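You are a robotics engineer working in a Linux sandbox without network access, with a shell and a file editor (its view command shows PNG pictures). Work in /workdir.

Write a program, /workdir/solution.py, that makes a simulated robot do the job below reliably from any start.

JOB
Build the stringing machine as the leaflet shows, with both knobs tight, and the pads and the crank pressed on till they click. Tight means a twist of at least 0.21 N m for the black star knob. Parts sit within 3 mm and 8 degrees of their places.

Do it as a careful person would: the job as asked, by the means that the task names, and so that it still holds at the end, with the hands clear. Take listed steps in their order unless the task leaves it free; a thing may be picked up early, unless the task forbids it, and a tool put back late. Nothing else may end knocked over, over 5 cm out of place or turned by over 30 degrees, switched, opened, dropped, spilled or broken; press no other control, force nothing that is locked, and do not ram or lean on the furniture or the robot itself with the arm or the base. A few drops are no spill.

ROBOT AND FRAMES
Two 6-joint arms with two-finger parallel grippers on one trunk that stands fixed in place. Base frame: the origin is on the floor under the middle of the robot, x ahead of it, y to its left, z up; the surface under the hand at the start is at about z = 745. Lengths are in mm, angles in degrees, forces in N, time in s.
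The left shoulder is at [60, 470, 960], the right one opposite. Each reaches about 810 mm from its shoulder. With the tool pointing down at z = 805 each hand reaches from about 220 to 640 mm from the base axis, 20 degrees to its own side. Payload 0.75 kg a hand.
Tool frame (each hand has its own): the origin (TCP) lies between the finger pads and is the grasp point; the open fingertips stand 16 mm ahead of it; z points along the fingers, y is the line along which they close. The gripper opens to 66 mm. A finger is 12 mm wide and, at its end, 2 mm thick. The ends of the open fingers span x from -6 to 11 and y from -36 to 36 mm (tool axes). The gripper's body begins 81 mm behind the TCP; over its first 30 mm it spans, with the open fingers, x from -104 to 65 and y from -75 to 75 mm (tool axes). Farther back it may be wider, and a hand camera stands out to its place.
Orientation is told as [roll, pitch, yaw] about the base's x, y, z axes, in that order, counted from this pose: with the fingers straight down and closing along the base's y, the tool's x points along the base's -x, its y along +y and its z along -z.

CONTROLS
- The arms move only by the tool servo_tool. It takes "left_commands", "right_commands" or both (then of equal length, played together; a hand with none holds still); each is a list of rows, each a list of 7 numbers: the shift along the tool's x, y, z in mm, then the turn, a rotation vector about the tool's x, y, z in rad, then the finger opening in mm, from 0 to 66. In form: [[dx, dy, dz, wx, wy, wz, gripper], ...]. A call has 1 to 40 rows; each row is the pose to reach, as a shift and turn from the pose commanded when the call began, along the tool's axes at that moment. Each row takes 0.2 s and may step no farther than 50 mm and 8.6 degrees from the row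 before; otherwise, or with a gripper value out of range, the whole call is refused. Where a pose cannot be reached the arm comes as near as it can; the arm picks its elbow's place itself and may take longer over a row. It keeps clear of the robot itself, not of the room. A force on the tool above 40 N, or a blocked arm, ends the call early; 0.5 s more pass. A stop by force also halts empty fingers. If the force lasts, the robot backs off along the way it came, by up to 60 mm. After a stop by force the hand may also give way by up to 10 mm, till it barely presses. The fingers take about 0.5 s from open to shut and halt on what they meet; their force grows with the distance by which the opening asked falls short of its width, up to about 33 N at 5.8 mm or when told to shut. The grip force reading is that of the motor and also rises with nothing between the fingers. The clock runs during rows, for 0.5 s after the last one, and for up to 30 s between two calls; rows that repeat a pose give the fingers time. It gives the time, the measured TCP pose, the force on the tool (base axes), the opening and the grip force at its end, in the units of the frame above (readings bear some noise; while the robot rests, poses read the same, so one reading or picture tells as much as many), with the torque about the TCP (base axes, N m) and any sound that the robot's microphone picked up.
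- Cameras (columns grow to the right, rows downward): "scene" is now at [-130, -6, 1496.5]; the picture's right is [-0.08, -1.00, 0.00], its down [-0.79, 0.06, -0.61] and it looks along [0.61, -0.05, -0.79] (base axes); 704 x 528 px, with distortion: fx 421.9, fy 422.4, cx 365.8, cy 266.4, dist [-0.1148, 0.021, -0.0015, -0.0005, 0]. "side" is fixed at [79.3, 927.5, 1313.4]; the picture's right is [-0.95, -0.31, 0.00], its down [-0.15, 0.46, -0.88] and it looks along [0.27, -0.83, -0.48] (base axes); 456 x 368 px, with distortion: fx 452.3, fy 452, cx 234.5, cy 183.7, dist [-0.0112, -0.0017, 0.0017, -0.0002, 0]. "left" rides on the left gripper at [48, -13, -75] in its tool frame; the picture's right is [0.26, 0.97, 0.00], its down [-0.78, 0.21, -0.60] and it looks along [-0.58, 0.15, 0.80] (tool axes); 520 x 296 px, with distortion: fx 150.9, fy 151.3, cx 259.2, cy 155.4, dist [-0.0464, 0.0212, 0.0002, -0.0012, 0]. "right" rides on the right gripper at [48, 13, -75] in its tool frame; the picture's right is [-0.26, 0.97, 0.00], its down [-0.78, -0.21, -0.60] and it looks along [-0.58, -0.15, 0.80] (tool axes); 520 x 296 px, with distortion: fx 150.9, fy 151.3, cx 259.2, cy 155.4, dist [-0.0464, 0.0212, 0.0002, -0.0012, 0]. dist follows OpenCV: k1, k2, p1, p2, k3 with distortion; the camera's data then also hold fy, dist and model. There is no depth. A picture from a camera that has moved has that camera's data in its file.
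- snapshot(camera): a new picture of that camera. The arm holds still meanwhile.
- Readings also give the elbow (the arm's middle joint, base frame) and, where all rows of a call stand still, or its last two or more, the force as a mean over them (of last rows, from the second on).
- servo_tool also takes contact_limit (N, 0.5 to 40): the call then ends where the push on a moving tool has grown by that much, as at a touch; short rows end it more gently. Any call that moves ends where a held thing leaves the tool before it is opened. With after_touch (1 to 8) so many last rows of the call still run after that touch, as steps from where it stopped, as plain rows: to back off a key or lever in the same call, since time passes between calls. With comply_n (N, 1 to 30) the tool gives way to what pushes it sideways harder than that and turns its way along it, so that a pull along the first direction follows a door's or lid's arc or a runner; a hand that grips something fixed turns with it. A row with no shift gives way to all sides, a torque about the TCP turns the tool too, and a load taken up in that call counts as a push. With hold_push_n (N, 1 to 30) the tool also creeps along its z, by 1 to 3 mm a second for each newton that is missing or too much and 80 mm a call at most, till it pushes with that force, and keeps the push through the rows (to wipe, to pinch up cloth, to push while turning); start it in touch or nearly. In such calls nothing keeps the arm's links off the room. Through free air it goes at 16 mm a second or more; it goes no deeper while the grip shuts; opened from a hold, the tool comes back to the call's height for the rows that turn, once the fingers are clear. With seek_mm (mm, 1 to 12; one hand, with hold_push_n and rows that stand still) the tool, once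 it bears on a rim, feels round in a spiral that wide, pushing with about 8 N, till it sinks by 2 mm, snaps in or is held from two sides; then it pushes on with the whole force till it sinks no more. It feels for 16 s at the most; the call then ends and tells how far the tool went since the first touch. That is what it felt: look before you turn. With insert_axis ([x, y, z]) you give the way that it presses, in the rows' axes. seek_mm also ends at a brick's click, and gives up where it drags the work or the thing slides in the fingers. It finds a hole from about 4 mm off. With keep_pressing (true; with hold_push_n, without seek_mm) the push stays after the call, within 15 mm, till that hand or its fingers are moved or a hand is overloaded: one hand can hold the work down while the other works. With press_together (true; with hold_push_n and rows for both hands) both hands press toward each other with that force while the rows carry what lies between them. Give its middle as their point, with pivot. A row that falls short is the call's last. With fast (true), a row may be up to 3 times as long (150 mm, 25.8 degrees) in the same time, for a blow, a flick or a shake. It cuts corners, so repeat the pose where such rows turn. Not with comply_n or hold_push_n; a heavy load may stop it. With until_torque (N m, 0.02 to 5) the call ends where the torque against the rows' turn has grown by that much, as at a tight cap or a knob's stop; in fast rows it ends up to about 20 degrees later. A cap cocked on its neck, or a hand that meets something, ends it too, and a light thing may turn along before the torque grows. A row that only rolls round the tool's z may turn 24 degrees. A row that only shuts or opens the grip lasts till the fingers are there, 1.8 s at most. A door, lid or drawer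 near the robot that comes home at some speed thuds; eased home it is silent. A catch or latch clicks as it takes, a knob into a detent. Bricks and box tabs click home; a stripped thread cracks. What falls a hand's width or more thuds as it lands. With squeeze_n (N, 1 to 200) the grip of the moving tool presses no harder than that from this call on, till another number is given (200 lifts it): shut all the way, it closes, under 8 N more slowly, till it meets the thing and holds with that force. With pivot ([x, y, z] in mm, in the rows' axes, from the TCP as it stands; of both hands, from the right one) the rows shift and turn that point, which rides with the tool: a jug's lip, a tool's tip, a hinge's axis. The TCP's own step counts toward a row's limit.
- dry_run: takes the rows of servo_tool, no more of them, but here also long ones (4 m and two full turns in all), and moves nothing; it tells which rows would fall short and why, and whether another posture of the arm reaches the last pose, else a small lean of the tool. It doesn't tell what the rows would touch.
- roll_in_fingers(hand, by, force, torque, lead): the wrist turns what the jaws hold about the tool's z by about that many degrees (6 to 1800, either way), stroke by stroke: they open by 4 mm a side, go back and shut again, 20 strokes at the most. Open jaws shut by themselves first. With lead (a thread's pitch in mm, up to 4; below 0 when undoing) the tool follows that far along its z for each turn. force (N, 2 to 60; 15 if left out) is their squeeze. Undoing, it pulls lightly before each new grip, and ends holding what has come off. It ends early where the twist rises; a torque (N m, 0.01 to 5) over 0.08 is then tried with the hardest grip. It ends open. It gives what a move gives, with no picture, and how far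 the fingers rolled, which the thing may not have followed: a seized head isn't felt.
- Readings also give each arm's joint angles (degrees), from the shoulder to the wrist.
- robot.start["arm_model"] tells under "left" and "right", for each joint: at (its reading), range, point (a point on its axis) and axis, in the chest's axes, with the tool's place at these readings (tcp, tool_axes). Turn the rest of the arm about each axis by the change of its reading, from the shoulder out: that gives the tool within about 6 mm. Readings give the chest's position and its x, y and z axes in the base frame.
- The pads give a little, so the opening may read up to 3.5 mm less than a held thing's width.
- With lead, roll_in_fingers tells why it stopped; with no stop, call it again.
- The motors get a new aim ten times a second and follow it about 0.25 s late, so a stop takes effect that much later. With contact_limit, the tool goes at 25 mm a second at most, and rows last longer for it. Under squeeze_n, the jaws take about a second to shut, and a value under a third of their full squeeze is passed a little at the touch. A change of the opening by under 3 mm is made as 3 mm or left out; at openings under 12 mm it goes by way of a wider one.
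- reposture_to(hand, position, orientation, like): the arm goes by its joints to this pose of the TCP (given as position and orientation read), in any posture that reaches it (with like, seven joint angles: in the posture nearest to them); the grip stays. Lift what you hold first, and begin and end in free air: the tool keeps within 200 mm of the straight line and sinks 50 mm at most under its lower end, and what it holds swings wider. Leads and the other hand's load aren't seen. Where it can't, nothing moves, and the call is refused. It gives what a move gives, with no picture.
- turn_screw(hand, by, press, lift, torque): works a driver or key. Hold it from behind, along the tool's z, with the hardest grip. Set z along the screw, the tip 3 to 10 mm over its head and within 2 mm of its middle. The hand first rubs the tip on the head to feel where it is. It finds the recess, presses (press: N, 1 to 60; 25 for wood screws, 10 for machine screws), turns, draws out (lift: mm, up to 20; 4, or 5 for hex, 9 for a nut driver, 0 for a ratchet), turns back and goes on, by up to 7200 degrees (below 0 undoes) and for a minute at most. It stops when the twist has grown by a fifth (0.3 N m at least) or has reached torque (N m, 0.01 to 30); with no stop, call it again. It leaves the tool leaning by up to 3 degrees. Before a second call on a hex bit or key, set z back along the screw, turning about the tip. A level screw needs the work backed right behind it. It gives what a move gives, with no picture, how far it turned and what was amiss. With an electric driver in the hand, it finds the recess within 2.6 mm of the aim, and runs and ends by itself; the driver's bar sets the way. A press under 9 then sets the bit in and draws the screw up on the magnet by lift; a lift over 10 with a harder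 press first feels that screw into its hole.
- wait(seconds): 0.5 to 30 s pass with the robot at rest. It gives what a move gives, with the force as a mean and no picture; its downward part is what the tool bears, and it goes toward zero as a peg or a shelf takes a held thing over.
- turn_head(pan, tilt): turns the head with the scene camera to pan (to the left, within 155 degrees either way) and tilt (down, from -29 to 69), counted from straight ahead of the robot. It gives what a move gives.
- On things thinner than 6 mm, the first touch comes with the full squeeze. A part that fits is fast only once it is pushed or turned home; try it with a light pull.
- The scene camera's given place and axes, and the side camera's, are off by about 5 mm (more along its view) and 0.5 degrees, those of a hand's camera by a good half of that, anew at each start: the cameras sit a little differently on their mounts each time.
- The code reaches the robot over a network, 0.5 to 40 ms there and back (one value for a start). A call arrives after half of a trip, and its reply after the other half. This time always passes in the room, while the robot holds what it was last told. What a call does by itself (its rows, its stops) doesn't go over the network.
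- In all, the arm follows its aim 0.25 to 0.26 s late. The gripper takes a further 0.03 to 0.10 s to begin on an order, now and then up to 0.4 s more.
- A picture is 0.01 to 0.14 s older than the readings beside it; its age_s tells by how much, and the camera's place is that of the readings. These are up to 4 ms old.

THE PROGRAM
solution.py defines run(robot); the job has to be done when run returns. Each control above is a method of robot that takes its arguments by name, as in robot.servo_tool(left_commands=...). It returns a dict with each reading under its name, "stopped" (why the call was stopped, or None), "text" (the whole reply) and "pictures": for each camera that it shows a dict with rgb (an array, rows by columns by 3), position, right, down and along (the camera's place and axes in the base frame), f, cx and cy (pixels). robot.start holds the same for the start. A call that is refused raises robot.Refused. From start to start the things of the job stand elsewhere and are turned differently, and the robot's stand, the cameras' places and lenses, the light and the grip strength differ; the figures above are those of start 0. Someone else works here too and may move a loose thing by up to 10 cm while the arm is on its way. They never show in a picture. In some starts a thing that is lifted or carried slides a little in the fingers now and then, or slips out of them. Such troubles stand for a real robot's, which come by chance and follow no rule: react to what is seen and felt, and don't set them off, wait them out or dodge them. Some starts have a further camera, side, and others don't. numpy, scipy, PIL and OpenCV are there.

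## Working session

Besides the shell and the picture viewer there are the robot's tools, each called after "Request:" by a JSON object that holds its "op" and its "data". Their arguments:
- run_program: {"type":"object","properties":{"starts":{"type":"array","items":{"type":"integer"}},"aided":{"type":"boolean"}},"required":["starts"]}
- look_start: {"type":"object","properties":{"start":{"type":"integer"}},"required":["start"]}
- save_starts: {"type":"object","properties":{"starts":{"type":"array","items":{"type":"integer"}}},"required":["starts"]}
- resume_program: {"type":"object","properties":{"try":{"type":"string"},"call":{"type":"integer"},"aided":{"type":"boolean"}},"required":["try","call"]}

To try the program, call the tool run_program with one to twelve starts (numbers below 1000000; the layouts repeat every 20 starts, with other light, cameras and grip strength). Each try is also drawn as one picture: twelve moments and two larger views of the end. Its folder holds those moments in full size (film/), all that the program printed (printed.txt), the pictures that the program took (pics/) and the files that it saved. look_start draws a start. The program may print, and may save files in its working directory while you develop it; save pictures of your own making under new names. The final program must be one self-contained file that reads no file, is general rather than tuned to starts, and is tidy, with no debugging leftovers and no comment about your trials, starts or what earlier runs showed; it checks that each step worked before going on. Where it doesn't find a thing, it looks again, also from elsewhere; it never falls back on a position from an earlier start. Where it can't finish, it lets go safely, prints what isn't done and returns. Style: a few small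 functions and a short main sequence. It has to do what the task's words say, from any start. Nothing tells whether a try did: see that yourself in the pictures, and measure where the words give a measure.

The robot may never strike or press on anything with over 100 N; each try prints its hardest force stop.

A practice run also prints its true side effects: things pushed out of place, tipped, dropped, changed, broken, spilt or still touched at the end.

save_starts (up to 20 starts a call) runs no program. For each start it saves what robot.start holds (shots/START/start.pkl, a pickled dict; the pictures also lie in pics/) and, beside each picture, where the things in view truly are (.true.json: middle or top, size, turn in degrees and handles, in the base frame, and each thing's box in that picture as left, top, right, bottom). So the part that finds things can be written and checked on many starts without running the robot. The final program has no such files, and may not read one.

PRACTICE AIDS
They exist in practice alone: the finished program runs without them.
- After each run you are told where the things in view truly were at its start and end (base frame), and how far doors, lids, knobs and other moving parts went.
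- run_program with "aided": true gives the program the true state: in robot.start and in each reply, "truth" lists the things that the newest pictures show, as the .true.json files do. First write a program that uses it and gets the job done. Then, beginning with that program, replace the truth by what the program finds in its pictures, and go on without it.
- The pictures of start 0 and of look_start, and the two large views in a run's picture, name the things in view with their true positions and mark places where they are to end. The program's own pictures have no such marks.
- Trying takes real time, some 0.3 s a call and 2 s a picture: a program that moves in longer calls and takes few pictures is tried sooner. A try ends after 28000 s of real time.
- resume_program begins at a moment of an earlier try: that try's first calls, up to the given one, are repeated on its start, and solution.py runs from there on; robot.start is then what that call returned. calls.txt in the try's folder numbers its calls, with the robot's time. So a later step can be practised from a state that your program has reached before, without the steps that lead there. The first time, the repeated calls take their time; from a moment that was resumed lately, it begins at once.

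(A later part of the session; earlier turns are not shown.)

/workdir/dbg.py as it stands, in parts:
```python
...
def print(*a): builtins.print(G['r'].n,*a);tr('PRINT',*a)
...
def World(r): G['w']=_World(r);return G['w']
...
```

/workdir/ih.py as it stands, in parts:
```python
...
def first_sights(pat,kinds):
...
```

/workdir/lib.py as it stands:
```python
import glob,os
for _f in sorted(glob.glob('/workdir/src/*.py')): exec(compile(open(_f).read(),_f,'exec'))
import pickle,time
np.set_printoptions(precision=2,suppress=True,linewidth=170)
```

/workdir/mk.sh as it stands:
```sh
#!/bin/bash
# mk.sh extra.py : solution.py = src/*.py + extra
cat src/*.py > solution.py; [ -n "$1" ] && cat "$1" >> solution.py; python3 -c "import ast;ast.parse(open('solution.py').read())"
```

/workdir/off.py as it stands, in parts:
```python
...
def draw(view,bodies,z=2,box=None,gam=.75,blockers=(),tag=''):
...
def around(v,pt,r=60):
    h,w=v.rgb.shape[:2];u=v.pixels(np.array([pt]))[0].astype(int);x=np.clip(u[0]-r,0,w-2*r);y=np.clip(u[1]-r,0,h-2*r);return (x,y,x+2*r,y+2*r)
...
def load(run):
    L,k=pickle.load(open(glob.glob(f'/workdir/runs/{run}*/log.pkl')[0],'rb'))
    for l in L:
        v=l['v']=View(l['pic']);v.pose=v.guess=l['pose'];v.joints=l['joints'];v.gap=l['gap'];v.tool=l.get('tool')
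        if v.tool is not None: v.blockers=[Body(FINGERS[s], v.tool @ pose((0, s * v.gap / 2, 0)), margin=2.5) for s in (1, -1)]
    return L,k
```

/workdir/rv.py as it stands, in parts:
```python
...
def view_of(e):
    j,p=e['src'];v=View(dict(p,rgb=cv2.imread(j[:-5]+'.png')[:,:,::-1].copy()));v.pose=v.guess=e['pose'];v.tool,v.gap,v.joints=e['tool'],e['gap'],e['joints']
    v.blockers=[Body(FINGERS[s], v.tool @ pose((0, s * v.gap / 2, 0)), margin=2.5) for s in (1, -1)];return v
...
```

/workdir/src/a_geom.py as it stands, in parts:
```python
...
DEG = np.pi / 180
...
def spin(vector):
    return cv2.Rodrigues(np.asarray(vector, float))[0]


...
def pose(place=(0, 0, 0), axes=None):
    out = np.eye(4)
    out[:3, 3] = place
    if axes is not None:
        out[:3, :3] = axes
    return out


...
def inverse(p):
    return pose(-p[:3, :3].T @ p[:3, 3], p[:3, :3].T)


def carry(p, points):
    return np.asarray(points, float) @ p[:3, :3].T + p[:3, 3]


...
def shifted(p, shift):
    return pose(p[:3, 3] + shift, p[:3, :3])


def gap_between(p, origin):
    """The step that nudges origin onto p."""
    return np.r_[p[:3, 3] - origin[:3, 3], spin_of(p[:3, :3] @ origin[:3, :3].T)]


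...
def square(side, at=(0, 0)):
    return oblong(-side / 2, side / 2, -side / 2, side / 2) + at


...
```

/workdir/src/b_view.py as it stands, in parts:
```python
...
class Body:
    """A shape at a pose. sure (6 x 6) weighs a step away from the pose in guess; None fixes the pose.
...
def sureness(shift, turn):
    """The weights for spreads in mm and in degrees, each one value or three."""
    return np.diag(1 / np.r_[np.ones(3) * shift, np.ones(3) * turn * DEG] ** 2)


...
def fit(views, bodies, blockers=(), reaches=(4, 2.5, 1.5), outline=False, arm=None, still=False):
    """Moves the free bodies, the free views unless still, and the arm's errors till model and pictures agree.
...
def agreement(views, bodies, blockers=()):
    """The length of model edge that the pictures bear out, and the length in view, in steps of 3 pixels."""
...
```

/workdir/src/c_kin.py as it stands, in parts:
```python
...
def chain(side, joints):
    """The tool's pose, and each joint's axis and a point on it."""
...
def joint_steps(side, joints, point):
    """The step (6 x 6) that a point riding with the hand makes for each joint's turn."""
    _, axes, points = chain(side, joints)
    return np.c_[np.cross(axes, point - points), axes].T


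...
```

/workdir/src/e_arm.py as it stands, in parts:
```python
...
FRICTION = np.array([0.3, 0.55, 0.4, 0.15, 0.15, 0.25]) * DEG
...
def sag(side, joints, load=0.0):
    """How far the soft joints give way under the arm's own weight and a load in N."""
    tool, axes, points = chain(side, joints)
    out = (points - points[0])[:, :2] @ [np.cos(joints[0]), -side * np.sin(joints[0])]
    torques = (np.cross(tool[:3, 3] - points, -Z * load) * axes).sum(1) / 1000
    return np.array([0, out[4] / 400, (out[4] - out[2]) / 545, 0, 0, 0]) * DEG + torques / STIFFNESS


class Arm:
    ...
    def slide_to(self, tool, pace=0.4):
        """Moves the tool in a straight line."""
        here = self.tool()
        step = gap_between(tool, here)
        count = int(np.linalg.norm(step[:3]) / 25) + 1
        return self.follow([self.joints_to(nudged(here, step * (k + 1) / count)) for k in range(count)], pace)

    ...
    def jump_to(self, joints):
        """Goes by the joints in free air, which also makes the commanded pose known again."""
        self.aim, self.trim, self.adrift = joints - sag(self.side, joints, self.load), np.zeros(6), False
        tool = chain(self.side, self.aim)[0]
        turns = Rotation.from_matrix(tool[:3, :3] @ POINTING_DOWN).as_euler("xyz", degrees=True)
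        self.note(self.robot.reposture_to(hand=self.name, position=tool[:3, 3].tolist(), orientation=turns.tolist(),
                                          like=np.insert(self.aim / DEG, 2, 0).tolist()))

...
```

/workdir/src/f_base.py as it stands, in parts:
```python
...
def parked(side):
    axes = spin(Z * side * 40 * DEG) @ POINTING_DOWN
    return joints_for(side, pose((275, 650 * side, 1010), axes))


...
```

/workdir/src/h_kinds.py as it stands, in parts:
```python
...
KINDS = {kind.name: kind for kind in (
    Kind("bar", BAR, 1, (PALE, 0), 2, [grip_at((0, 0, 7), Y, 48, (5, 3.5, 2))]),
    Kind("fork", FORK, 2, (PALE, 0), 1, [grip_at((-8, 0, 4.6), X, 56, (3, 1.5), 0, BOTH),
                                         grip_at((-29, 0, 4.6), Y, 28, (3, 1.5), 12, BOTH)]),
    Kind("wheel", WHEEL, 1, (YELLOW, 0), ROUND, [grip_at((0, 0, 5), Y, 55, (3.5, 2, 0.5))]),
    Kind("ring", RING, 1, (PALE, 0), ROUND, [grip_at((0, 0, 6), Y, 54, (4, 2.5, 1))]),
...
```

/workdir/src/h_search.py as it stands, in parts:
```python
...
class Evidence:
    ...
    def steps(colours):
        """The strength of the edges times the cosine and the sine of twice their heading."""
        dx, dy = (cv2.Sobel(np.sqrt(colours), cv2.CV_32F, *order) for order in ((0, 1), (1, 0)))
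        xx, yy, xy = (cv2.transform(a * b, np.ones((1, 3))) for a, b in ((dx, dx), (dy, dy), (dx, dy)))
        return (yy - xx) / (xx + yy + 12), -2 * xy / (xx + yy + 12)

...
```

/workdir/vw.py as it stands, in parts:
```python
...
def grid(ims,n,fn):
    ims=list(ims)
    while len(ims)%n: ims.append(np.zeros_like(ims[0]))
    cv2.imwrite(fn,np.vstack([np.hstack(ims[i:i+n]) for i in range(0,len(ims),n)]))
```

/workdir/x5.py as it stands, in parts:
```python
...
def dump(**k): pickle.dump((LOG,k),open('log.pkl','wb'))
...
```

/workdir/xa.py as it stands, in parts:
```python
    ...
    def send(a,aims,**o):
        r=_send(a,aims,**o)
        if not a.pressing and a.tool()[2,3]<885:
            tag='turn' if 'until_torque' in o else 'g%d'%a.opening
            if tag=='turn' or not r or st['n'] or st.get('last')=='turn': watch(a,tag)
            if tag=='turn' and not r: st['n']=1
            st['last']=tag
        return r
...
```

View /workdir/v/rv.png

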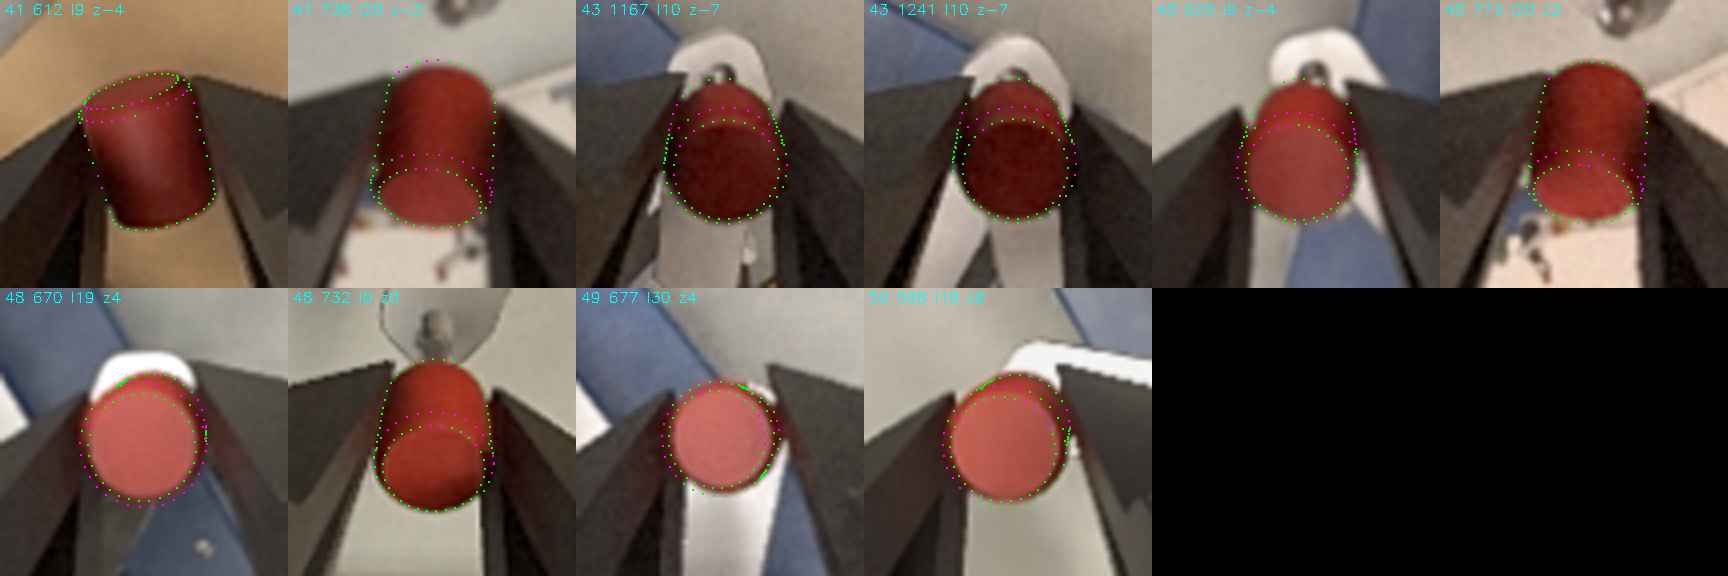

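```bash
cd /workdir && cat > xd.py <<'E'

import pickle
def run(robot):
    w=World(robot);a=w.arms[0];w.arms[1].jump_to(parked(-1));rng=np.random.default_rng(0);out={}
    P=[(.7,[1,1,.64,.29,0]),(1.,[1,1,0]),(1.6,[1,1,0]),(1.6,[1,1,.5,0]),(1.6,[1,1,.35,.1,0]),(2.6,[1,1,.66,.33,0]),(2.6,[1,1,.4,.12,0])]
    for pi,q in enumerate(([45,36,47,-1,75,2],[35,8,85,20,70,-30])):
        q=np.array(q)*DEG;a.jump_to(q);way=np.array([1,1,1,-1,-1,1])
        for k,(b,rows) in enumerate(P):
            E=[]
            for r in range(9):
                g=q+rng.uniform(-.3,.3,6)*DEG
                a.send([g-sag(1,g)+way*FRICTION-way*(b*DEG+2*FRICTION)*s for s in rows]);E.append((a.joints-g)/DEG*way)
            out[pi,k]=np.array(E[1:])
    pickle.dump(out,open('o.pkl','wb'))
E
./mk.sh xd.py
```

```text
(no output)
```

Request:
{"op": "run_program", "data": {"starts": [45,46,42]}}

```text
start 45: the program ran to its end; ended at 189 s after 129 calls; force stops 0; side effects: none; picture: runs/033_start45/film.png
truly, at the start (base frame, mm): white bearing ring middle [425.0, 144.0, 760.0], turned -97.0 degrees; turntable bar middle [279.0, -162.0, 786.0], turned -77.0 degrees; yellow lock pin middle [298.0, 225.0, 775.0], turned 64.0 degrees; black tower middle [380.0, 343.0, 773.0], turned 95.0 degrees; support fork middle [567.0, 290.0, 765.0], turned 79.0 degrees; black tower middle [399.0, -560.0, 776.0], turned 86.0 degrees; support fork middle [526.0, -590.0, 765.0], turned 121.0 degrees; toothed wheel middle [291.0, -420.0, 759.0], turned -58.0 degrees; green string drum middle [399.0, -420.0, 771.0], turned 86.0 degrees; black star knob middle [254.0, 135.0, 765.0], turned -110.0 degrees; red side pad middle [313.0, 139.0, 764.0], turned 57.0 degrees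; red side pad middle [352.0, 235.0, 764.0], turned 111.0 degrees; black star knob middle [399.0, -491.0, 765.0], turned 86.0 degrees; red side pad middle [238.0, -577.0, 764.0], turned 117.0 degrees; red side pad middle [240.0, -508.0, 764.0], turned 176.0 degrees; winding crank middle [331.0, -583.0, 764.0], turned -20.0 degrees
truly, at the end (base frame, mm): white bearing ring middle [425.0, 144.0, 760.0], turned -97.0 degrees; turntable bar middle [279.0, -162.0, 786.0], turned -77.0 degrees; yellow lock pin middle [298.0, 225.0, 775.0], turned 64.0 degrees; black tower middle [380.0, 343.0, 773.0], turned 95.0 degrees; support fork middle [567.0, 290.0, 765.0], turned 79.0 degrees; black tower middle [399.0, -560.0, 776.0], turned 86.0 degrees; support fork middle [526.0, -590.0, 765.0], turned 121.0 degrees; toothed wheel middle [291.0, -420.0, 759.0], turned -58.0 degrees; green string drum middle [399.0, -420.0, 771.0], turned 86.0 degrees; black star knob middle [254.0, 135.0, 765.0], turned -110.0 degrees; red side pad middle [313.0, 139.0, 764.0], turned 57.0 degrees; red side pad middle [352.0, 235.0, 764.0], turned 111.0 degrees; black star knob middle [399.0, -491.0, 765.0], turned 86.0 degrees; red side pad middle [238.0, -577.0, 764.0], turned 117.0 degrees; red side pad middle [240.0, -508.0, 764.0], turned 176.0 degrees; winding crank middle [331.0, -583.0, 764.0], turned -20.0 degrees

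start 46: the program ran to its end; ended at 198 s after 129 calls; force stops 0; side effects: none; picture: runs/033_start46/film.png
truly, at the start (base frame, mm): white bearing ring middle [293.0, 328.0, 759.0], turned -114.0 degrees; turntable bar middle [289.0, 34.0, 786.0], turned -87.0 degrees; yellow lock pin middle [391.0, 220.0, 766.0], turned -124.0 degrees; black tower middle [458.0, 420.0, 776.0], turned -94.0 degrees; support fork middle [587.0, 309.0, 765.0], turned 18.0 degrees; black tower middle [385.0, -422.0, 776.0], turned 11.0 degrees; support fork middle [576.0, -409.0, 765.0], turned 75.0 degrees; toothed wheel middle [347.0, -321.0, 759.0], turned 88.0 degrees; green string drum middle [442.0, -324.0, 771.0], turned 88.0 degrees; black star knob middle [425.0, 336.0, 765.0], turned 14.0 degrees; red side pad middle [296.0, 442.0, 754.0], turned -172.0 degrees; red side pad middle [326.0, 235.0, 764.0], turned 128.0 degrees; black star knob middle [453.0, -382.0, 765.0], turned -147.0 degrees; red side pad middle [305.0, -388.0, 764.0], turned 75.0 degrees; red side pad middle [252.0, -470.0, 754.0], turned -95.0 degrees; winding crank middle [314.0, -484.0, 761.0], turned -93.0 degrees
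truly, at the end (base frame, mm): white bearing ring middle [293.0, 328.0, 759.0], turned -114.0 degrees; turntable bar middle [289.0, 34.0, 786.0], turned -87.0 degrees; yellow lock pin middle [391.0, 220.0, 766.0], turned -124.0 degrees; black tower middle [458.0, 420.0, 776.0], turned -94.0 degrees; support fork middle [587.0, 309.0, 765.0], turned 18.0 degrees; black tower middle [385.0, -422.0, 776.0], turned 11.0 degrees; support fork middle [576.0, -409.0, 765.0], turned 75.0 degrees; toothed wheel middle [347.0, -321.0, 759.0], turned 88.0 degrees; green string drum middle [442.0, -324.0, 771.0], turned 88.0 degrees; black star knob middle [425.0, 336.0, 765.0], turned 14.0 degrees; red side pad middle [296.0, 442.0, 754.0], turned -172.0 degrees; red side pad middle [326.0, 235.0, 764.0], turned 128.0 degrees; black star knob middle [453.0, -382.0, 765.0], turned -147.0 degrees; red side pad middle [305.0, -388.0, 764.0], turned 75.0 degrees; red side pad middle [252.0, -470.0, 754.0], turned -95.0 degrees; winding crank middle [314.0, -484.0, 761.0], turned -93.0 degrees

start 42: the program ran to its end; ended at 196 s after 129 calls; force stops 0; side effects: none; picture: runs/033_start42/film.png
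truly, at the start (base frame, mm): white bearing ring middle [380.0, 423.0, 760.0], turned 2.0 degrees; turntable bar middle [311.0, -78.0, 786.0], turned -81.0 degrees; yellow lock pin middle [484.0, 374.0, 775.0], turned 153.0 degrees; black tower middle [297.0, 444.0, 773.0], turned -31.0 degrees; support fork middle [601.0, 345.0, 765.0], turned 80.0 degrees; black tower middle [481.0, -454.0, 776.0], turned -58.0 degrees; support fork middle [591.0, -459.0, 765.0], turned 177.0 degrees; toothed wheel middle [355.0, -313.0, 759.0], turned 88.0 degrees; green string drum middle [431.0, -311.0, 771.0], turned 91.0 degrees; black star knob middle [294.0, 293.0, 765.0], turned 140.0 degrees; red side pad middle [467.0, 323.0, 764.0], turned 30.0 degrees; red side pad middle [382.0, 336.0, 764.0], turned -53.0 degrees; black star knob middle [438.0, -382.0, 765.0], turned 91.0 degrees; red side pad middle [285.0, -304.0, 764.0], turned 8.0 degrees; red side pad middle [288.0, -514.0, 754.0], turned -2.0 degrees; winding crank middle [358.0, -483.0, 762.0], turned 78.0 degrees
truly, at the end (base frame, mm): white bearing ring middle [380.0, 423.0, 760.0], turned 2.0 degrees; turntable bar middle [311.0, -78.0, 786.0], turned -81.0 degrees; yellow lock pin middle [484.0, 374.0, 775.0], turned 153.0 degrees; black tower middle [297.0, 444.0, 773.0], turned -31.0 degrees; support fork middle [601.0, 345.0, 765.0], turned 80.0 degrees; black tower middle [481.0, -454.0, 776.0], turned -58.0 degrees; support fork middle [591.0, -459.0, 765.0], turned 177.0 degrees; toothed wheel middle [355.0, -313.0, 759.0], turned 88.0 degrees; green string drum middle [431.0, -311.0, 771.0], turned 91.0 degrees; black star knob middle [294.0, 293.0, 765.0], turned 140.0 degrees; red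 side pad middle [467.0, 323.0, 764.0], turned 30.0 degrees; red side pad middle [382.0, 336.0, 764.0], turned -53.0 degrees; black star knob middle [438.0, -382.0, 765.0], turned 91.0 degrees; red side pad middle [285.0, -304.0, 764.0], turned 8.0 degrees; red side pad middle [288.0, -514.0, 754.0], turned -2.0 degrees; winding crank middle [358.0, -483.0, 762.0], turned 78.0 degrees
```

```bash
cd /workdir && python3 - <<'E'
import pickle,glob,numpy as np
np.set_printoptions(precision=2,suppress=True,linewidth=200)
O=[pickle.load(open(f,'rb')) for f in sorted(glob.glob('runs/033*/o.pkl'))]
for key in O[0]: print(key,'sd',np.sqrt(np.mean([o[key].var(0) for o in O],0)),'mean',*[o[key].mean(0) for o in O])
E
```

```text
(0, 0) sd [0.09 0.2  0.45 0.12 0.3  0.18] mean [ 0.   -0.19  0.29  0.03  0.16  0.03] [ 0.05 -0.19  0.3   0.07  0.19 -0.03] [ 0.03 -0.36  0.46  0.02  0.16 -0.03]
(0, 1) sd [0.16 0.45 0.84 0.15 0.45 0.21] mean [ 0.05 -0.29  0.11  0.02 -0.03 -0.02] [-0.05 -0.29  0.25 -0.09  0.2  -0.19] [ 0.04 -0.4   0.13 -0.02 -0.1  -0.04]
(0, 2) sd [0.11 0.3  0.6  0.14 0.37 0.18] mean [ 0.18 -0.35  0.39 -0.02  0.09  0.01] [ 0.21 -0.23  0.03 -0.    0.04 -0.07] [ 0.21 -0.52  0.56  0.03  0.29  0.01]
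(0, 3) sd [0.12 0.28 0.48 0.11 0.28 0.2 ] mean [ 0.09 -0.54  0.52 -0.07  0.16 -0.06] [ 0.2  -0.32  0.08  0.03 -0.1  -0.01] [ 0.17 -0.18 -0.14  0.03 -0.15 -0.04]
(0, 4) sd [0.12 0.32 0.51 0.16 0.33 0.15] mean [ 0.01 -0.42  0.51  0.06  0.14 -0.06] [ 0.   -0.36  0.35 -0.03  0.2  -0.16] [ 0.01 -0.13 -0.08 -0.06 -0.02 -0.11]
(0, 5) sd [0.12 0.27 0.49 0.12 0.3  0.15] mean [ 0.09 -0.39  0.24 -0.04 -0.06  0.01] [ 0.06 -0.42  0.16 -0.06 -0.08  0.03] [ 0.1  -0.33  0.1  -0.04  0.    0.03]
(0, 6) sd [0.1  0.36 0.67 0.11 0.37 0.12] mean [ 0.01 -0.3   0.37  0.08  0.16  0.  ] [-0.02 -0.32  0.31  0.07 -0.01 -0.1 ] [ 0.02 -0.16 -0.1   0.06 -0.1  -0.02]
(1, 0) sd [0.1  0.11 0.21 0.14 0.19 0.19] mean [-0.03 -0.19  0.19  0.11  0.11 -0.1 ] [-0.08 -0.21  0.07  0.11  0.07 -0.13] [-0.   -0.24  0.2   0.13  0.17 -0.06]
(1, 1) sd [0.13 0.18 0.38 0.12 0.25 0.21] mean [ 0.   -0.16  0.28  0.02  0.31 -0.21] [-0.13  0.01 -0.17  0.   -0.01 -0.35] [-0.03  0.07 -0.41  0.09 -0.16 -0.05]
(1, 2) sd [0.3  0.24 0.44 0.18 0.35 0.36] mean [ 0.11 -0.13  0.24 -0.03  0.32 -0.18] [ 0.   -0.48  0.09  0.02 -0.16 -0.09] [ 0.25 -0.07 -0.27  0.13 -0.17  0.14]
(1, 3) sd [0.1  0.18 0.3  0.13 0.22 0.19] mean [-0.04 -0.13 -0.02  0.03 -0.08 -0.21] [ 0.05 -0.15 -0.02  0.07  0.1  -0.24] [ 0.04 -0.08 -0.05  0.1   0.06 -0.14]
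(1, 4) sd [0.09 0.21 0.33 0.11 0.24 0.15] mean [-0.21 -0.15  0.22  0.05  0.16 -0.33] [-0.09 -0.08  0.09  0.13  0.15 -0.27] [-0.07 -0.08  0.07 -0.    0.13 -0.25]
(1, 5) sd [0.12 0.17 0.23 0.13 0.17 0.19] mean [-0.06 -0.17  0.08  0.07  0.01 -0.2 ] [-0.09 -0.3   0.18  0.    0.08 -0.31] [-0.06 -0.22 -0.02  0.02 -0.07 -0.24]
(1, 6) sd [0.11 0.15 0.22 0.1  0.14 0.13] mean [-0.12 -0.23  0.28  0.11  0.13 -0.2 ] [-0.23 -0.11 -0.1   0.02 -0.11 -0.32] [-0.08 -0.09 -0.01  0.02  0.03 -0.23]
```

```bash
cd /workdir && python3 - <<'E'
from lib import *
import pickle,glob
np.set_printoptions(precision=2,suppress=True,linewidth=200)
O=[pickle.load(open(f,'rb')) for f in sorted(glob.glob('runs/033*/o.pkl'))]
rng=np.random.default_rng(0);way=np.array([1,1,1,-1,-1,1]);Q=np.array(([45,36,47,-1,75,2],[35,8,85,20,70,-30]))*DEG
for key in O[0]:
    g=np.array([rng.uniform(-.3,.3,6) for r in range(9)])[1:]
    q=Q[key[0]];J=joint_steps(1,q,chain(1,q)[0][:3,3])[:3]
    E=np.array([(o[key]-o[key].mean(0))*way for o in O])
    C=E*DEG@J.T;rad=np.array([np.cos(q[0]),-np.sin(q[0])])
    print(key,'rad %.2f tan %.2f z %.2f'%((C[...,:2]@rad).std(),(C[...,:2]@[rad[1],-rad[0]]).std(),C[...,2].std()),'between starts',np.sqrt(E.var(0,ddof=1).mean(0)),'slope on jitter',(E.mean(0)*(g-g.mean(0))).sum(0)/((g-g.mean(0))**2).sum(0))
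print(O[0][0,0]*way); print(O[1][0,0]*way)
E
```

```text
(0, 0) rad 0.76 tan 0.73 z 2.60 between starts [0.1  0.18 0.34 0.13 0.24 0.21] slope on jitter [ 0.   -0.17  0.79  0.12 -0.28  0.13]
(0, 1) rad 1.28 tan 1.32 z 1.25 between starts [0.16 0.49 0.92 0.15 0.5  0.22] slope on jitter [ 0.04  0.39 -0.96 -0.05 -0.71  0.05]
(0, 2) rad 0.90 tan 0.84 z 1.68 between starts [0.1  0.28 0.54 0.13 0.34 0.17] slope on jitter [-0.04 -0.19  0.18 -0.11  0.42 -0.06]
(0, 3) rad 0.82 tan 1.05 z 1.21 between starts [0.13 0.22 0.36 0.13 0.26 0.23] slope on jitter [ 0.12  0.56  0.41 -0.12 -0.22 -0.17]
(0, 4) rad 0.80 tan 1.02 z 1.45 between starts [0.11 0.3  0.49 0.16 0.34 0.15] slope on jitter [-0.09 -0.38  0.3   0.13 -0.94  0.14]
(0, 5) rad 0.76 tan 0.99 z 0.89 between starts [0.11 0.27 0.52 0.13 0.32 0.16] slope on jitter [-0.19  0.09 -0.07  0.1  -0.61 -0.16]
(0, 6) rad 1.24 tan 0.96 z 1.25 between starts [0.07 0.33 0.68 0.11 0.39 0.09] slope on jitter [-0.34  0.68 -0.61 -0.12  0.09 -0.34]
(1, 0) rad 0.47 tan 0.56 z 0.75 between starts [0.08 0.11 0.21 0.08 0.2  0.16] slope on jitter [ 0.23  0.12  0.12  0.03 -0.36 -0.11]
(1, 1) rad 0.99 tan 0.82 z 1.32 between starts [0.14 0.19 0.41 0.12 0.27 0.22] slope on jitter [-0.17  0.77  0.17  0.19  0.17 -0.11]
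(1, 2) rad 1.07 tan 2.00 z 1.06 between starts [0.27 0.27 0.45 0.13 0.34 0.33] slope on jitter [ 0.2   0.03  0.7   0.2   0.76 -0.73]
(1, 3) rad 0.82 tan 0.72 z 0.98 between starts [0.09 0.17 0.33 0.13 0.25 0.2 ] slope on jitter [ 0.16 -0.24  0.68 -0.14  0.35 -0.38]
(1, 4) rad 1.00 tan 0.61 z 0.95 between starts [0.09 0.21 0.28 0.12 0.18 0.16] slope on jitter [-0.16 -0.36  0.25  0.24 -0.15  0.15]
(1, 5) rad 0.86 tan 0.78 z 0.79 between starts [0.1  0.16 0.25 0.14 0.2  0.18] slope on jitter [ 0.16 -0.02 -0.1  -0.07 -0.09  0.38]
(1, 6) rad 0.78 tan 0.76 z 0.89 between starts [0.09 0.16 0.23 0.1  0.13 0.1 ] slope on jitter [-0.05 -0.08 -0.32  0.17  0.41 -0.34]
[[-0.06 -0.13  0.05  0.02  0.04 -0.03]
 [-0.    0.01  1.3  -0.05 -0.75  0.09]
 [ 0.04 -0.12  0.03 -0.13 -0.15  0.23]
 [ 0.08 -0.39  0.8  -0.12 -0.53  0.13]
 [-0.09 -0.39  0.32  0.08 -0.05 -0.09]
 [ 0.05 -0.1  -0.13  0.   -0.08  0.  ]
 [ 0.   -0.36  0.14  0.01 -0.04  0.12]
 [-0.01 -0.01 -0.17 -0.07  0.3  -0.18]]
[[ 0.16 -0.24  0.16 -0.28 -0.25  0.25]
 [-0.09  0.2  -0.1   0.07 -0.36 -0.04]
 [ 0.09  0.16 -0.09 -0.08  0.49  0.16]
 [ 0.12 -0.55  1.16 -0.15 -0.63 -0.01]
 [ 0.02 -0.45  0.29  0.05 -0.15 -0.25]
 [ 0.07 -0.33  0.23  0.11 -0.12 -0.28]
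 [-0.04 -0.01  0.04  0.05 -0.09 -0.21]
 [ 0.1  -0.33  0.74 -0.36 -0.38  0.11]]
```

```bash
cd /workdir && cat > xd.py <<'E'

import pickle
def landing(a,spot):
    tool=a.tool();tip=carry(tool,[0,0,20]);steps=joint_steps(a.side,a.joints+a.errors[:6],tip-a.errors[6:9])[:3]
    swing=steps[:,1]/steps[2,1]
    return (spot-tip-swing*(spot-tip)[2])[:2],(steps-np.outer(swing,steps[2]))[:2],(spot-tip)[2]/steps[2,1]
def point_at(a,spot,mode):
    L=[]
    for _ in range(6):
        miss,effect,_=landing(a,spot);L.append(np.linalg.norm(miss))
        if L[-1]<.35: break
        dq=np.zeros(6);dq[3:5]=np.linalg.solve(effect[:,3:5],miss);dq[abs(dq)<.05*DEG]=0
        way=np.where(dq!=0,np.sign(dq),a.way)
        if mode==0: aim=a.aim+dq+FRICTION*(way-a.way)
        elif mode==1: aim=a.aim+dq+FRICTION*(way-a.way)*.6
        else: aim=np.where(dq!=0,a.joints+dq+FRICTION*way,a.aim)
        a.way=way;a.send(np.linspace(a.aim,aim,3)[1:])
    return L
def swing(a,dq):
    way=np.sign(dq);aim=a.aim.copy();aim[1]=a.joints[1]+dq-sag(a.side,a.joints)[1]+FRICTION[1]*way;a.way[1]=way
    a.send(np.linspace(a.aim,aim,7)[1:])
def run(robot):
    w=World(robot);a=w.arms[0];w.arms[1].jump_to(parked(-1));rng=np.random.default_rng(0);out={}
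    for pi,q in enumerate(([45,36,47,-1,75,2],[35,8,85,20,70,-30],[45,30,80,30,25,10])):
        q=np.array(q)*DEG;a.jump_to(q);t0=a.tool()
        for mode in range(3):
            a.slide_to(shifted(t0,Z*10));a.slide_to(t0);s0=carry(t0,[0,0,20])-Z*6;R=[]
            for r in range(9):
                spot=s0+np.r_[rng.normal(0,1,2),0];L=point_at(a,spot,mode);j=a.joints;m0,_,dq=landing(a,spot)
                swing(a,dq*2);m1=landing(a,spot)[0];z=carry(a.tool(),[0,0,20])[2]-spot[2];dj=(a.joints-j)/DEG
                swing(a,-(a.joints-j)[1]);R.append((L,m0,m1,z,dj,landing(a,spot)[0]))
            out[pi,mode]=R
    pickle.dump(out,open('o.pkl','wb'))
E
./mk.sh xd.py
```

```text
(no output)
```

Request:
{"op": "run_program", "data": {"starts": [45]}}

```text
start 45: the program ran to its end; ended at 660 s after 572 calls; force stops 0; side effects: none; picture: runs/034_start45/film.png
truly, at the start (base frame, mm): white bearing ring middle [425.0, 144.0, 760.0], turned -97.0 degrees; turntable bar middle [279.0, -162.0, 786.0], turned -77.0 degrees; yellow lock pin middle [298.0, 225.0, 775.0], turned 64.0 degrees; black tower middle [380.0, 343.0, 773.0], turned 95.0 degrees; support fork middle [567.0, 290.0, 765.0], turned 79.0 degrees; black tower middle [399.0, -560.0, 776.0], turned 86.0 degrees; support fork middle [526.0, -590.0, 765.0], turned 121.0 degrees; toothed wheel middle [291.0, -420.0, 759.0], turned -58.0 degrees; green string drum middle [399.0, -420.0, 771.0], turned 86.0 degrees; black star knob middle [254.0, 135.0, 765.0], turned -110.0 degrees; red side pad middle [313.0, 139.0, 764.0], turned 57.0 degrees; red side pad middle [352.0, 235.0, 764.0], turned 111.0 degrees; black star knob middle [399.0, -491.0, 765.0], turned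 86.0 degrees; red side pad middle [238.0, -577.0, 764.0], turned 117.0 degrees; red side pad middle [240.0, -508.0, 764.0], turned 176.0 degrees; winding crank middle [331.0, -583.0, 764.0], turned -20.0 degrees
truly, at the end (base frame, mm): white bearing ring middle [425.0, 144.0, 760.0], turned -97.0 degrees; turntable bar middle [279.0, -162.0, 786.0], turned -77.0 degrees; yellow lock pin middle [298.0, 225.0, 775.0], turned 64.0 degrees; black tower middle [380.0, 343.0, 773.0], turned 95.0 degrees; support fork middle [567.0, 290.0, 765.0], turned 79.0 degrees; black tower middle [399.0, -560.0, 776.0], turned 86.0 degrees; support fork middle [526.0, -590.0, 765.0], turned 121.0 degrees; toothed wheel middle [291.0, -420.0, 759.0], turned -58.0 degrees; green string drum middle [399.0, -420.0, 771.0], turned 86.0 degrees; black star knob middle [254.0, 135.0, 765.0], turned -110.0 degrees; red side pad middle [313.0, 139.0, 764.0], turned 57.0 degrees; red side pad middle [352.0, 235.0, 764.0], turned 111.0 degrees; black star knob middle [399.0, -491.0, 765.0], turned 86.0 degrees; red side pad middle [238.0, -577.0, 764.0], turned 117.0 degrees; red side pad middle [240.0, -508.0, 764.0], turned 176.0 degrees; winding crank middle [331.0, -583.0, 764.0], turned -20.0 degrees
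```

```bash
cd /workdir && python3 - <<'E'
import pickle,glob,numpy as np
np.set_printoptions(precision=2,suppress=True,linewidth=200)
O=pickle.load(open(glob.glob('runs/034*/o.pkl')[0],'rb'))
rms=lambda x:np.sqrt(np.mean(np.square(x)))
for k,R in O.items(): print(k,'calls',[len(r[0])-1 for r in R],'miss before %.2f after swing %.2f'%(rms([np.linalg.norm(r[1]) for r in R]),rms([np.linalg.norm(r[2]) for r in R])),'z %.1f sd %.1f'%(np.mean([r[3] for r in R]),np.std([r[3] for r in R])),'dj',np.sqrt(np.mean([r[4]**2 for r in R],0)))
for r in O[1,0][:4]+O[0,2][:4]: print(np.array(r[0]),r[1],r[2],r[4])
E
```

```text
(0, 0) calls [5, 4, 5, 5, 5, 5, 5, 5, 5] miss before 0.80 after swing 1.44 z -1.1 sd 2.5 dj [0.02 0.28 0.44 0.17 0.46 0.06]
(0, 1) calls [5, 5, 5, 5, 1, 3, 5, 1, 5] miss before 0.74 after swing 1.43 z -1.3 sd 3.0 dj [0.01 0.55 0.52 0.23 0.5  0.06]
(0, 2) calls [5, 5, 5, 1, 5, 5, 5, 3, 3] miss before 0.59 after swing 1.73 z 5.6 sd 8.3 dj [0.03 2.13 0.38 0.2  0.62 0.06]
(1, 0) calls [1, 5, 5, 1, 5, 5, 5, 5, 2] miss before 1.28 after swing 1.72 z -9.5 sd 4.6 dj [0.04 2.71 0.12 0.26 0.33 0.17]
(1, 1) calls [5, 4, 5, 5, 1, 5, 5, 5, 5] miss before 1.06 after swing 1.59 z -7.2 sd 3.6 dj [0.03 1.98 0.08 0.23 0.28 0.09]
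(1, 2) calls [5, 5, 3, 5, 5, 5, 5, 5, 5] miss before 1.00 after swing 1.15 z -6.6 sd 4.1 dj [0.03 1.99 0.11 0.23 0.31 0.15]
(2, 0) calls [5, 5, 5, 5, 1, 5, 1, 4, 2] miss before 0.47 after swing 0.92 z -2.4 sd 2.6 dj [0.01 0.79 0.07 0.49 0.22 0.44]
(2, 1) calls [5, 2, 5, 2, 1, 1, 5, 5, 0] miss before 0.66 after swing 0.90 z -0.7 sd 1.4 dj [0.02 0.21 0.05 0.42 0.3  0.44]
(2, 2) calls [5, 5, 1, 5, 5, 5, 5, 5, 5] miss before 0.79 after swing 0.77 z -0.6 sd 2.6 dj [0.02 0.51 0.09 0.74 0.2  0.55]
[1.22 0.34] [ 0.33 -0.1 ] [1.12 0.66] [ 0.02  0.84  0.22  0.3  -0.21 -0.4 ]
[4.13 0.75 1.36 0.67 0.48 2.31] [ 1.14 -0.66] [ 1.25 -1.01] [-0.02  1.04  0.01 -0.02  0.07 -0.16]
[2.09 1.49 1.31 1.15 1.75 1.  ] [-0.95 -0.33] [0.07 0.07] [-0.07  1.71  0.26  0.45 -0.12 -0.12]
[1.71 0.32] [0.24 0.22] [-2.29 -0.03] [ 0.01  1.94 -0.   -0.45 -0.54  0.09]
[1.38 3.58 2.6  0.64 1.66 0.71] [ 0.14 -0.67] [ 0.17 -0.3 ] [ 0.02  0.55  0.22  0.01 -0.27  0.03]
[1.99 1.04 0.99 1.24 2.52 1.47] [ 0.08 -0.69] [ 0.97 -0.25] [-0.01  0.27  0.34  0.29 -0.22  0.02]
[2.28 1.63 0.71 0.64 0.73 0.37] [-0.06  0.26] [-1.98  0.84] [ 0.02 -0.41  0.06 -0.31 -0.54  0.01]
[2.16 0.31] [ 0.24 -0.2 ] [-0.6   1.33] [-0.02 -0.69  0.6   0.17 -1.02 -0.04]
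```

```bash
cd /workdir && python3 - <<'E'
import pickle,glob,numpy as np
np.set_printoptions(precision=1,suppress=True,linewidth=200)
for n,lean,tool,L in pickle.load(open(glob.glob('runs/031*/map.pkl')[0],'rb'))[3:]:
    h=L[:,4]<-2.5;c=L[h,2:4].mean(0);d=np.linalg.norm(L[:,:2]-c,axis=1);o=np.argsort(d)
    print(n,c,' '.join('%.1f:%.0f'%(d[i],L[i,4]) for i in o));print(L[:8,:5].tolist().__repr__()[:0],L[:7,:5])
E
```

```text
drum [-0.8  0.5] 0.4:-5 0.5:-5 0.5:-5 0.5:-6 0.5:-5 0.6:-6 0.6:-6 0.6:-5 0.7:-5 0.7:-5 0.7:-4 0.7:-5 0.8:-5 0.8:-5 0.8:-5 0.9:0 0.9:-6 0.9:-5 0.9:-5 1.0:-6 1.0:-4 1.0:-5 1.1:-2 1.1:-5 1.2:-1 1.2:-4 1.2:-6 1.2:-7 1.3:-5 1.3:-5 1.3:-3 1.3:-5 1.4:-5 1.4:-2 1.5:-4 1.6:-5 1.6:-3 1.6:-5 1.7:-6 1.8:-2 1.8:-5 2.0:-5 2.4:-1 2.4:-5 2.6:-2
 [[ 0.1  0.2  0.7  1.1 -4.9]
 [ 1.   0.   1.1  0.4 -1.9]
 [ 1.5  1.4  0.7  1.  -5.3]
 [ 0.3  1.5  1.   0.4 -3.8]
 [ 1.1  1.1  0.1  0.7 -5.5]
 [ 0.7  1.2  0.4  0.9 -5.5]
 [ 0.   0.7  0.   0.7 -5.1]]
crank [-0.9 -0.3] 0.0:-2 0.1:-3 0.2:-3 0.3:-5 0.3:-3 0.3:-4 0.4:-3 0.4:-3 0.5:-0 0.5:-4 0.5:-4 0.5:-4 0.5:-4 0.5:-3 0.6:-3 0.7:-3 0.7:-0 0.8:-4 0.8:-3 0.8:-4 0.8:-6 0.8:-0 0.8:-4 0.8:-3 0.9:-0 0.9:-0 0.9:-4 1.0:-4 1.0:-5 1.0:-2 1.0:-2 1.1:-3 1.1:-0 1.2:-3 1.2:-4 1.2:-4 1.3:-0 1.3:-3 1.3:-0 1.4:-1 1.5:0 1.6:-0 1.7:1 2.1:1 2.5:-2
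 [[ 0.1  0.2  0.4  1.  -0. ]
 [ 0.1 -0.4 -0.4 -0.2 -2.2]
 [ 0.3  0.2  0.2 -0.5 -0.3]
 [-0.2  0.2  0.1  0.5 -0.2]
 [ 0.2  0.1 -0.3  0.3 -2.7]
 [ 0.   0.3 -1.  -0.2 -3.3]
 [-1.6 -0.4 -1.  -0.  -3.3]]
```

```bash
cd /workdir; cat > ih2.py <<'E'
from ih import *
np.set_printoptions(precision=1,suppress=True,linewidth=200)
def go(v,shape,tool,prior):
    axes=np.kron(np.eye(2),tool[:3,:3]);at=tool@prior
    b=Body(shape,at,axes@sureness([.7,.5,.35],[.4,.8,.7])@axes.T);fit([v],[b],(),(2.5,1.5),still=True);s0=np.divide(*agreement([v],[b]));T=[]
    for slid,turn in ((0,0),(-3,0),(-6,0),(3,0),(0,10),(0,-10)):
        c=Body(shape,shifted(tool@pose(axes=spin(Y*turn*DEG))@prior,Z*slid),axes@sureness([2,.8,2],[.7,5,.7])@axes.T);fit([v],[c],(),(4,2.5,1.5),still=True);T.append((np.divide(*agreement([v],[c])),c.pose))
    s1,p1=max(T,key=lambda t:t[0]);return s0,s1,b.pose,p1
R={}
for s,n,kind,lean,g,e,k,tool,pre in first_sights('028',list(KINDS)):
    if len(R.setdefault(kind,[]))>=12: continue
    v=view_of(e);shape=KINDS[kind].shape
    for b in v.blockers: b.margin=.5
    s0,s1,p0,p1=go(v,shape,tool,pre);row=[s0,s1-s0,*gap_between(inverse(tool)@p0,pre)[[0,1,2]]]
    for ch in (pose(Z*4)@tool,pose(Z*2)@tool,tool@pose(axes=spin(Y*8*DEG))):
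        a,b,q0,q1=go(v,shape,tool,inverse(tool)@ch@pre);row+=[b-a,np.linalg.norm(gap_between(q0,p0)[:2]),np.linalg.norm(gap_between(q1,p0)[:2])]
    R[kind].append(row)
for k,r in R.items():
    r=np.array(r);f=lambda x:' '.join('%d'%v for v in np.sort(x*100))
    print(k,'s0',f(r[:,0]),'| gain',f(r[:,1]),'| corr',r[:,2:5].mean(0),r[:,2:5].std(0));print('    slid4 gain',f(r[:,5]),r[:,6:8].mean(0),'| slid2',r[:,8].mean().round(2),r[:,9:11].mean(0),'| turn8',f(r[:,11]),r[:,12:14].mean(0))
E
python3 ih2.py
```

```text
ring s0 61 71 74 81 82 85 90 | gain 0 0 1 1 1 1 2 | corr [0.3 0.2 0. ] [0.4 0.2 0.2]
    slid4 gain 30 30 40 42 44 49 53 [0.8 0.2] | slid2 0.13 [0.4 0.2] | turn8 11 19 20 29 34 40 43 [1.5 0.2]
bar s0 63 67 72 72 75 75 77 | gain 0 0 0 0 1 1 3 | corr [-0.1  0.4  0.1] [0.5 0.1 0.2]
    slid4 gain 24 26 27 28 30 33 38 [0.6 0.1] | slid2 0.09 [0.6 0.2] | turn8 39 42 44 45 47 49 51 [2.9 0.2]
pin s0 43 50 52 53 59 62 65 | gain 2 6 7 8 10 13 20 | corr [-0.   0.3  0. ] [0.3 0.2 0.1]
    slid4 gain 3 9 17 35 36 41 46 [0.6 2.6] | slid2 0.12 [0.5 2.8] | turn8 4 6 7 11 31 31 38 [5.3 2. ]
tower s0 42 51 53 62 67 68 74 74 75 78 79 84 | gain 0 0 0 0 0 1 1 3 4 26 29 31 | corr [-0.1  0.2  0.1] [0.5 0.1 0.3]
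    slid4 gain 27 31 33 34 37 40 42 43 47 49 49 52 [0.7 0.3] | slid2 0.24 [0.4 0.3] | turn8 6 31 33 36 37 37 42 46 47 47 49 52 [4.2 0.3]
fork s0 48 54 56 56 56 58 59 61 64 67 69 76 | gain 0 0 0 1 2 2 2 3 3 3 4 5 | corr [-0.2  0.2 -0.1] [0.3 0.2 0.3]
    slid4 gain 9 11 11 14 19 21 23 23 24 28 31 36 [0.9 0.4] | slid2 0.08 [0.6 0.3] | turn8 21 22 23 24 28 29 29 30 32 32 32 34 [2.3 0.2]
knob s0 27 36 43 44 48 49 49 50 51 52 53 61 | gain 3 4 5 6 7 9 9 9 11 21 29 40 | corr [0.3 0.1 0.1] [0.5 0.1 0.1]
    slid4 gain 13 28 29 36 38 40 40 40 42 42 46 49 [0.6 1.7] | slid2 0.24 [0.6 1.5] | turn8 0 0 1 2 5 10 13 16 16 18 25 54 [2.5 1.6]
pad s0 32 40 45 51 54 56 57 58 59 60 60 65 | gain 0 3 3 4 7 8 10 13 13 16 19 41 | corr [-0.1  0.1  0. ] [0.5 0.1 0.1]
    slid4 gain 4 18 19 21 25 31 43 44 50 52 55 56 [0.5 0.8] | slid2 0.23 [0.4 1. ] | turn8 0 4 7 14 16 19 20 20 30 35 43 60 [2.1 1. ]
wheel s0 56 56 63 | gain 0 1 4 | corr [0.1 0.3 0.2] [0.2 0.1 0.1]
    slid4 gain 12 25 30 [0.4 0.5] | slid2 0.09 [0.4 0.5] | turn8 19 19 21 [2.2 0.6]
drum s0 62 62 68 | gain 0 0 1 | corr [ 0.1  0.3 -0.3] [0.3 0.1 0.3]
    slid4 gain 29 30 31 [0.6 0.1] | slid2 0.11 [0.3 0.1] | turn8 27 33 36 [2.1 0.1]
crank s0 40 43 45 60 61 67 | gain 0 0 3 5 6 13 | corr [-0.1  0.2 -0.1] [0.3 0.2 0.1]
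    slid4 gain 5 9 11 25 39 40 [0.4 0.8] | slid2 0.07 [0.5 0.7] | turn8 12 18 23 26 26 29 [3.7 0.5]
```

```bash
cd /workdir && cat > ih3.py <<'E'
from ih import *
ims=[];n_ok=0
for s,n,kind,lean,g,e,k,tool,pre in first_sights('028',('tower','knob')):
    bad=abs(g[2])>2.2 or abs(g[0])>2.1
    if bad or (kind=='knob' and (n_ok:=n_ok+1)<=4):
        v=view_of(e);b=Body(KINDS[kind].shape,tool@pre)
        for q in v.blockers: q.margin=.5
        ims.append(draw(v,[b],4 if kind=='knob' else 2,around(v,carry(b.pose,b.shape.middle),36 if kind=='knob' else 72),gam=.5,tag='%s %d l%s %s'%(s,n,lean,'BAD'*bad)))
grid(ims[:12],6,'v/rv.png')
E
python3 ih3.py
```

```text
Traceback (most recent call last):
  File "/workdir/ih3.py", line 8, in <module>
    ims.append(draw(v,[b],4 if kind=='knob' else 2,around(v,carry(b.pose,b.shape.middle),36 if kind=='knob' else 72),gam=.5,tag='%s %d l%s %s'%(s,n,lean,'BAD'*bad)))
                                                                                                                                                         ~~~~~^~~~
TypeError: can't multiply sequence by non-int of type 'numpy.bool'
```

View /workdir/v/rv.png

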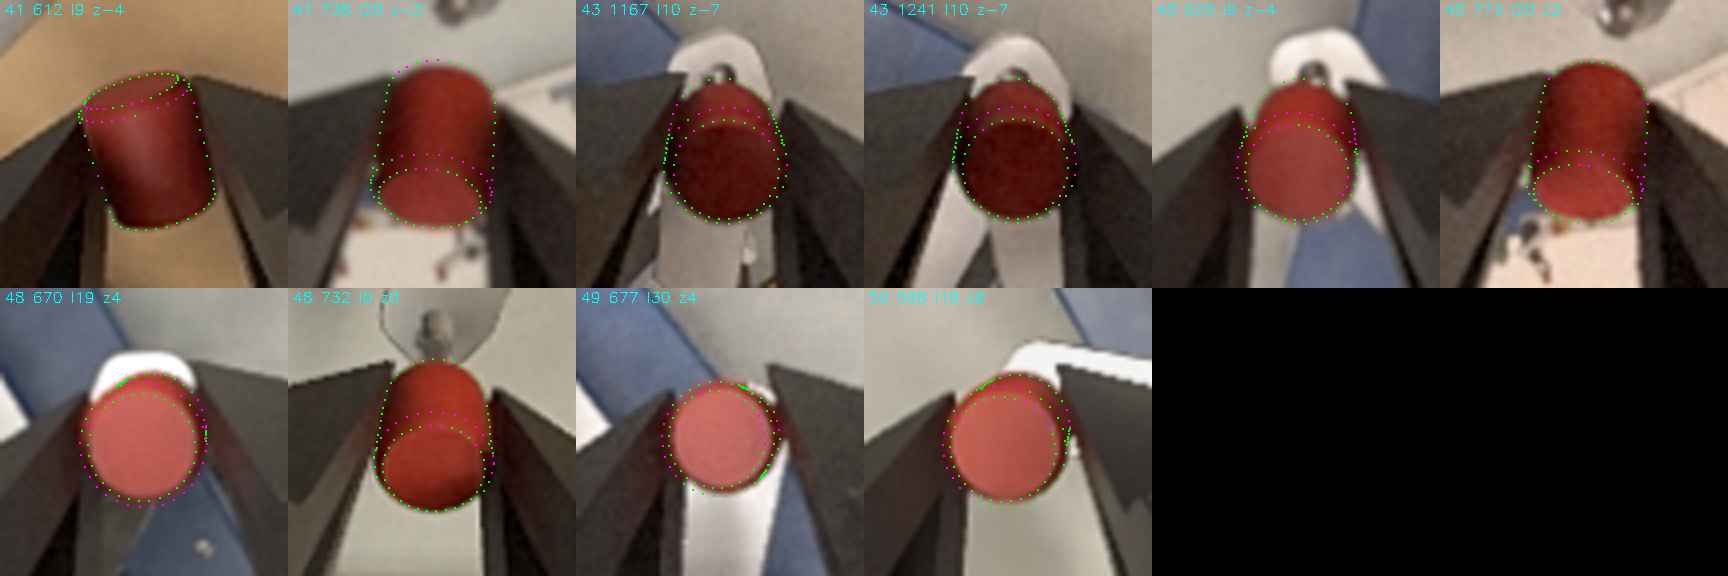

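```bash
cd /workdir && sed -i "s/'BAD'\*bad/'BAD'*int(bad)/" ih3.py && python3 ih3.py
```

```text
(no output)
```

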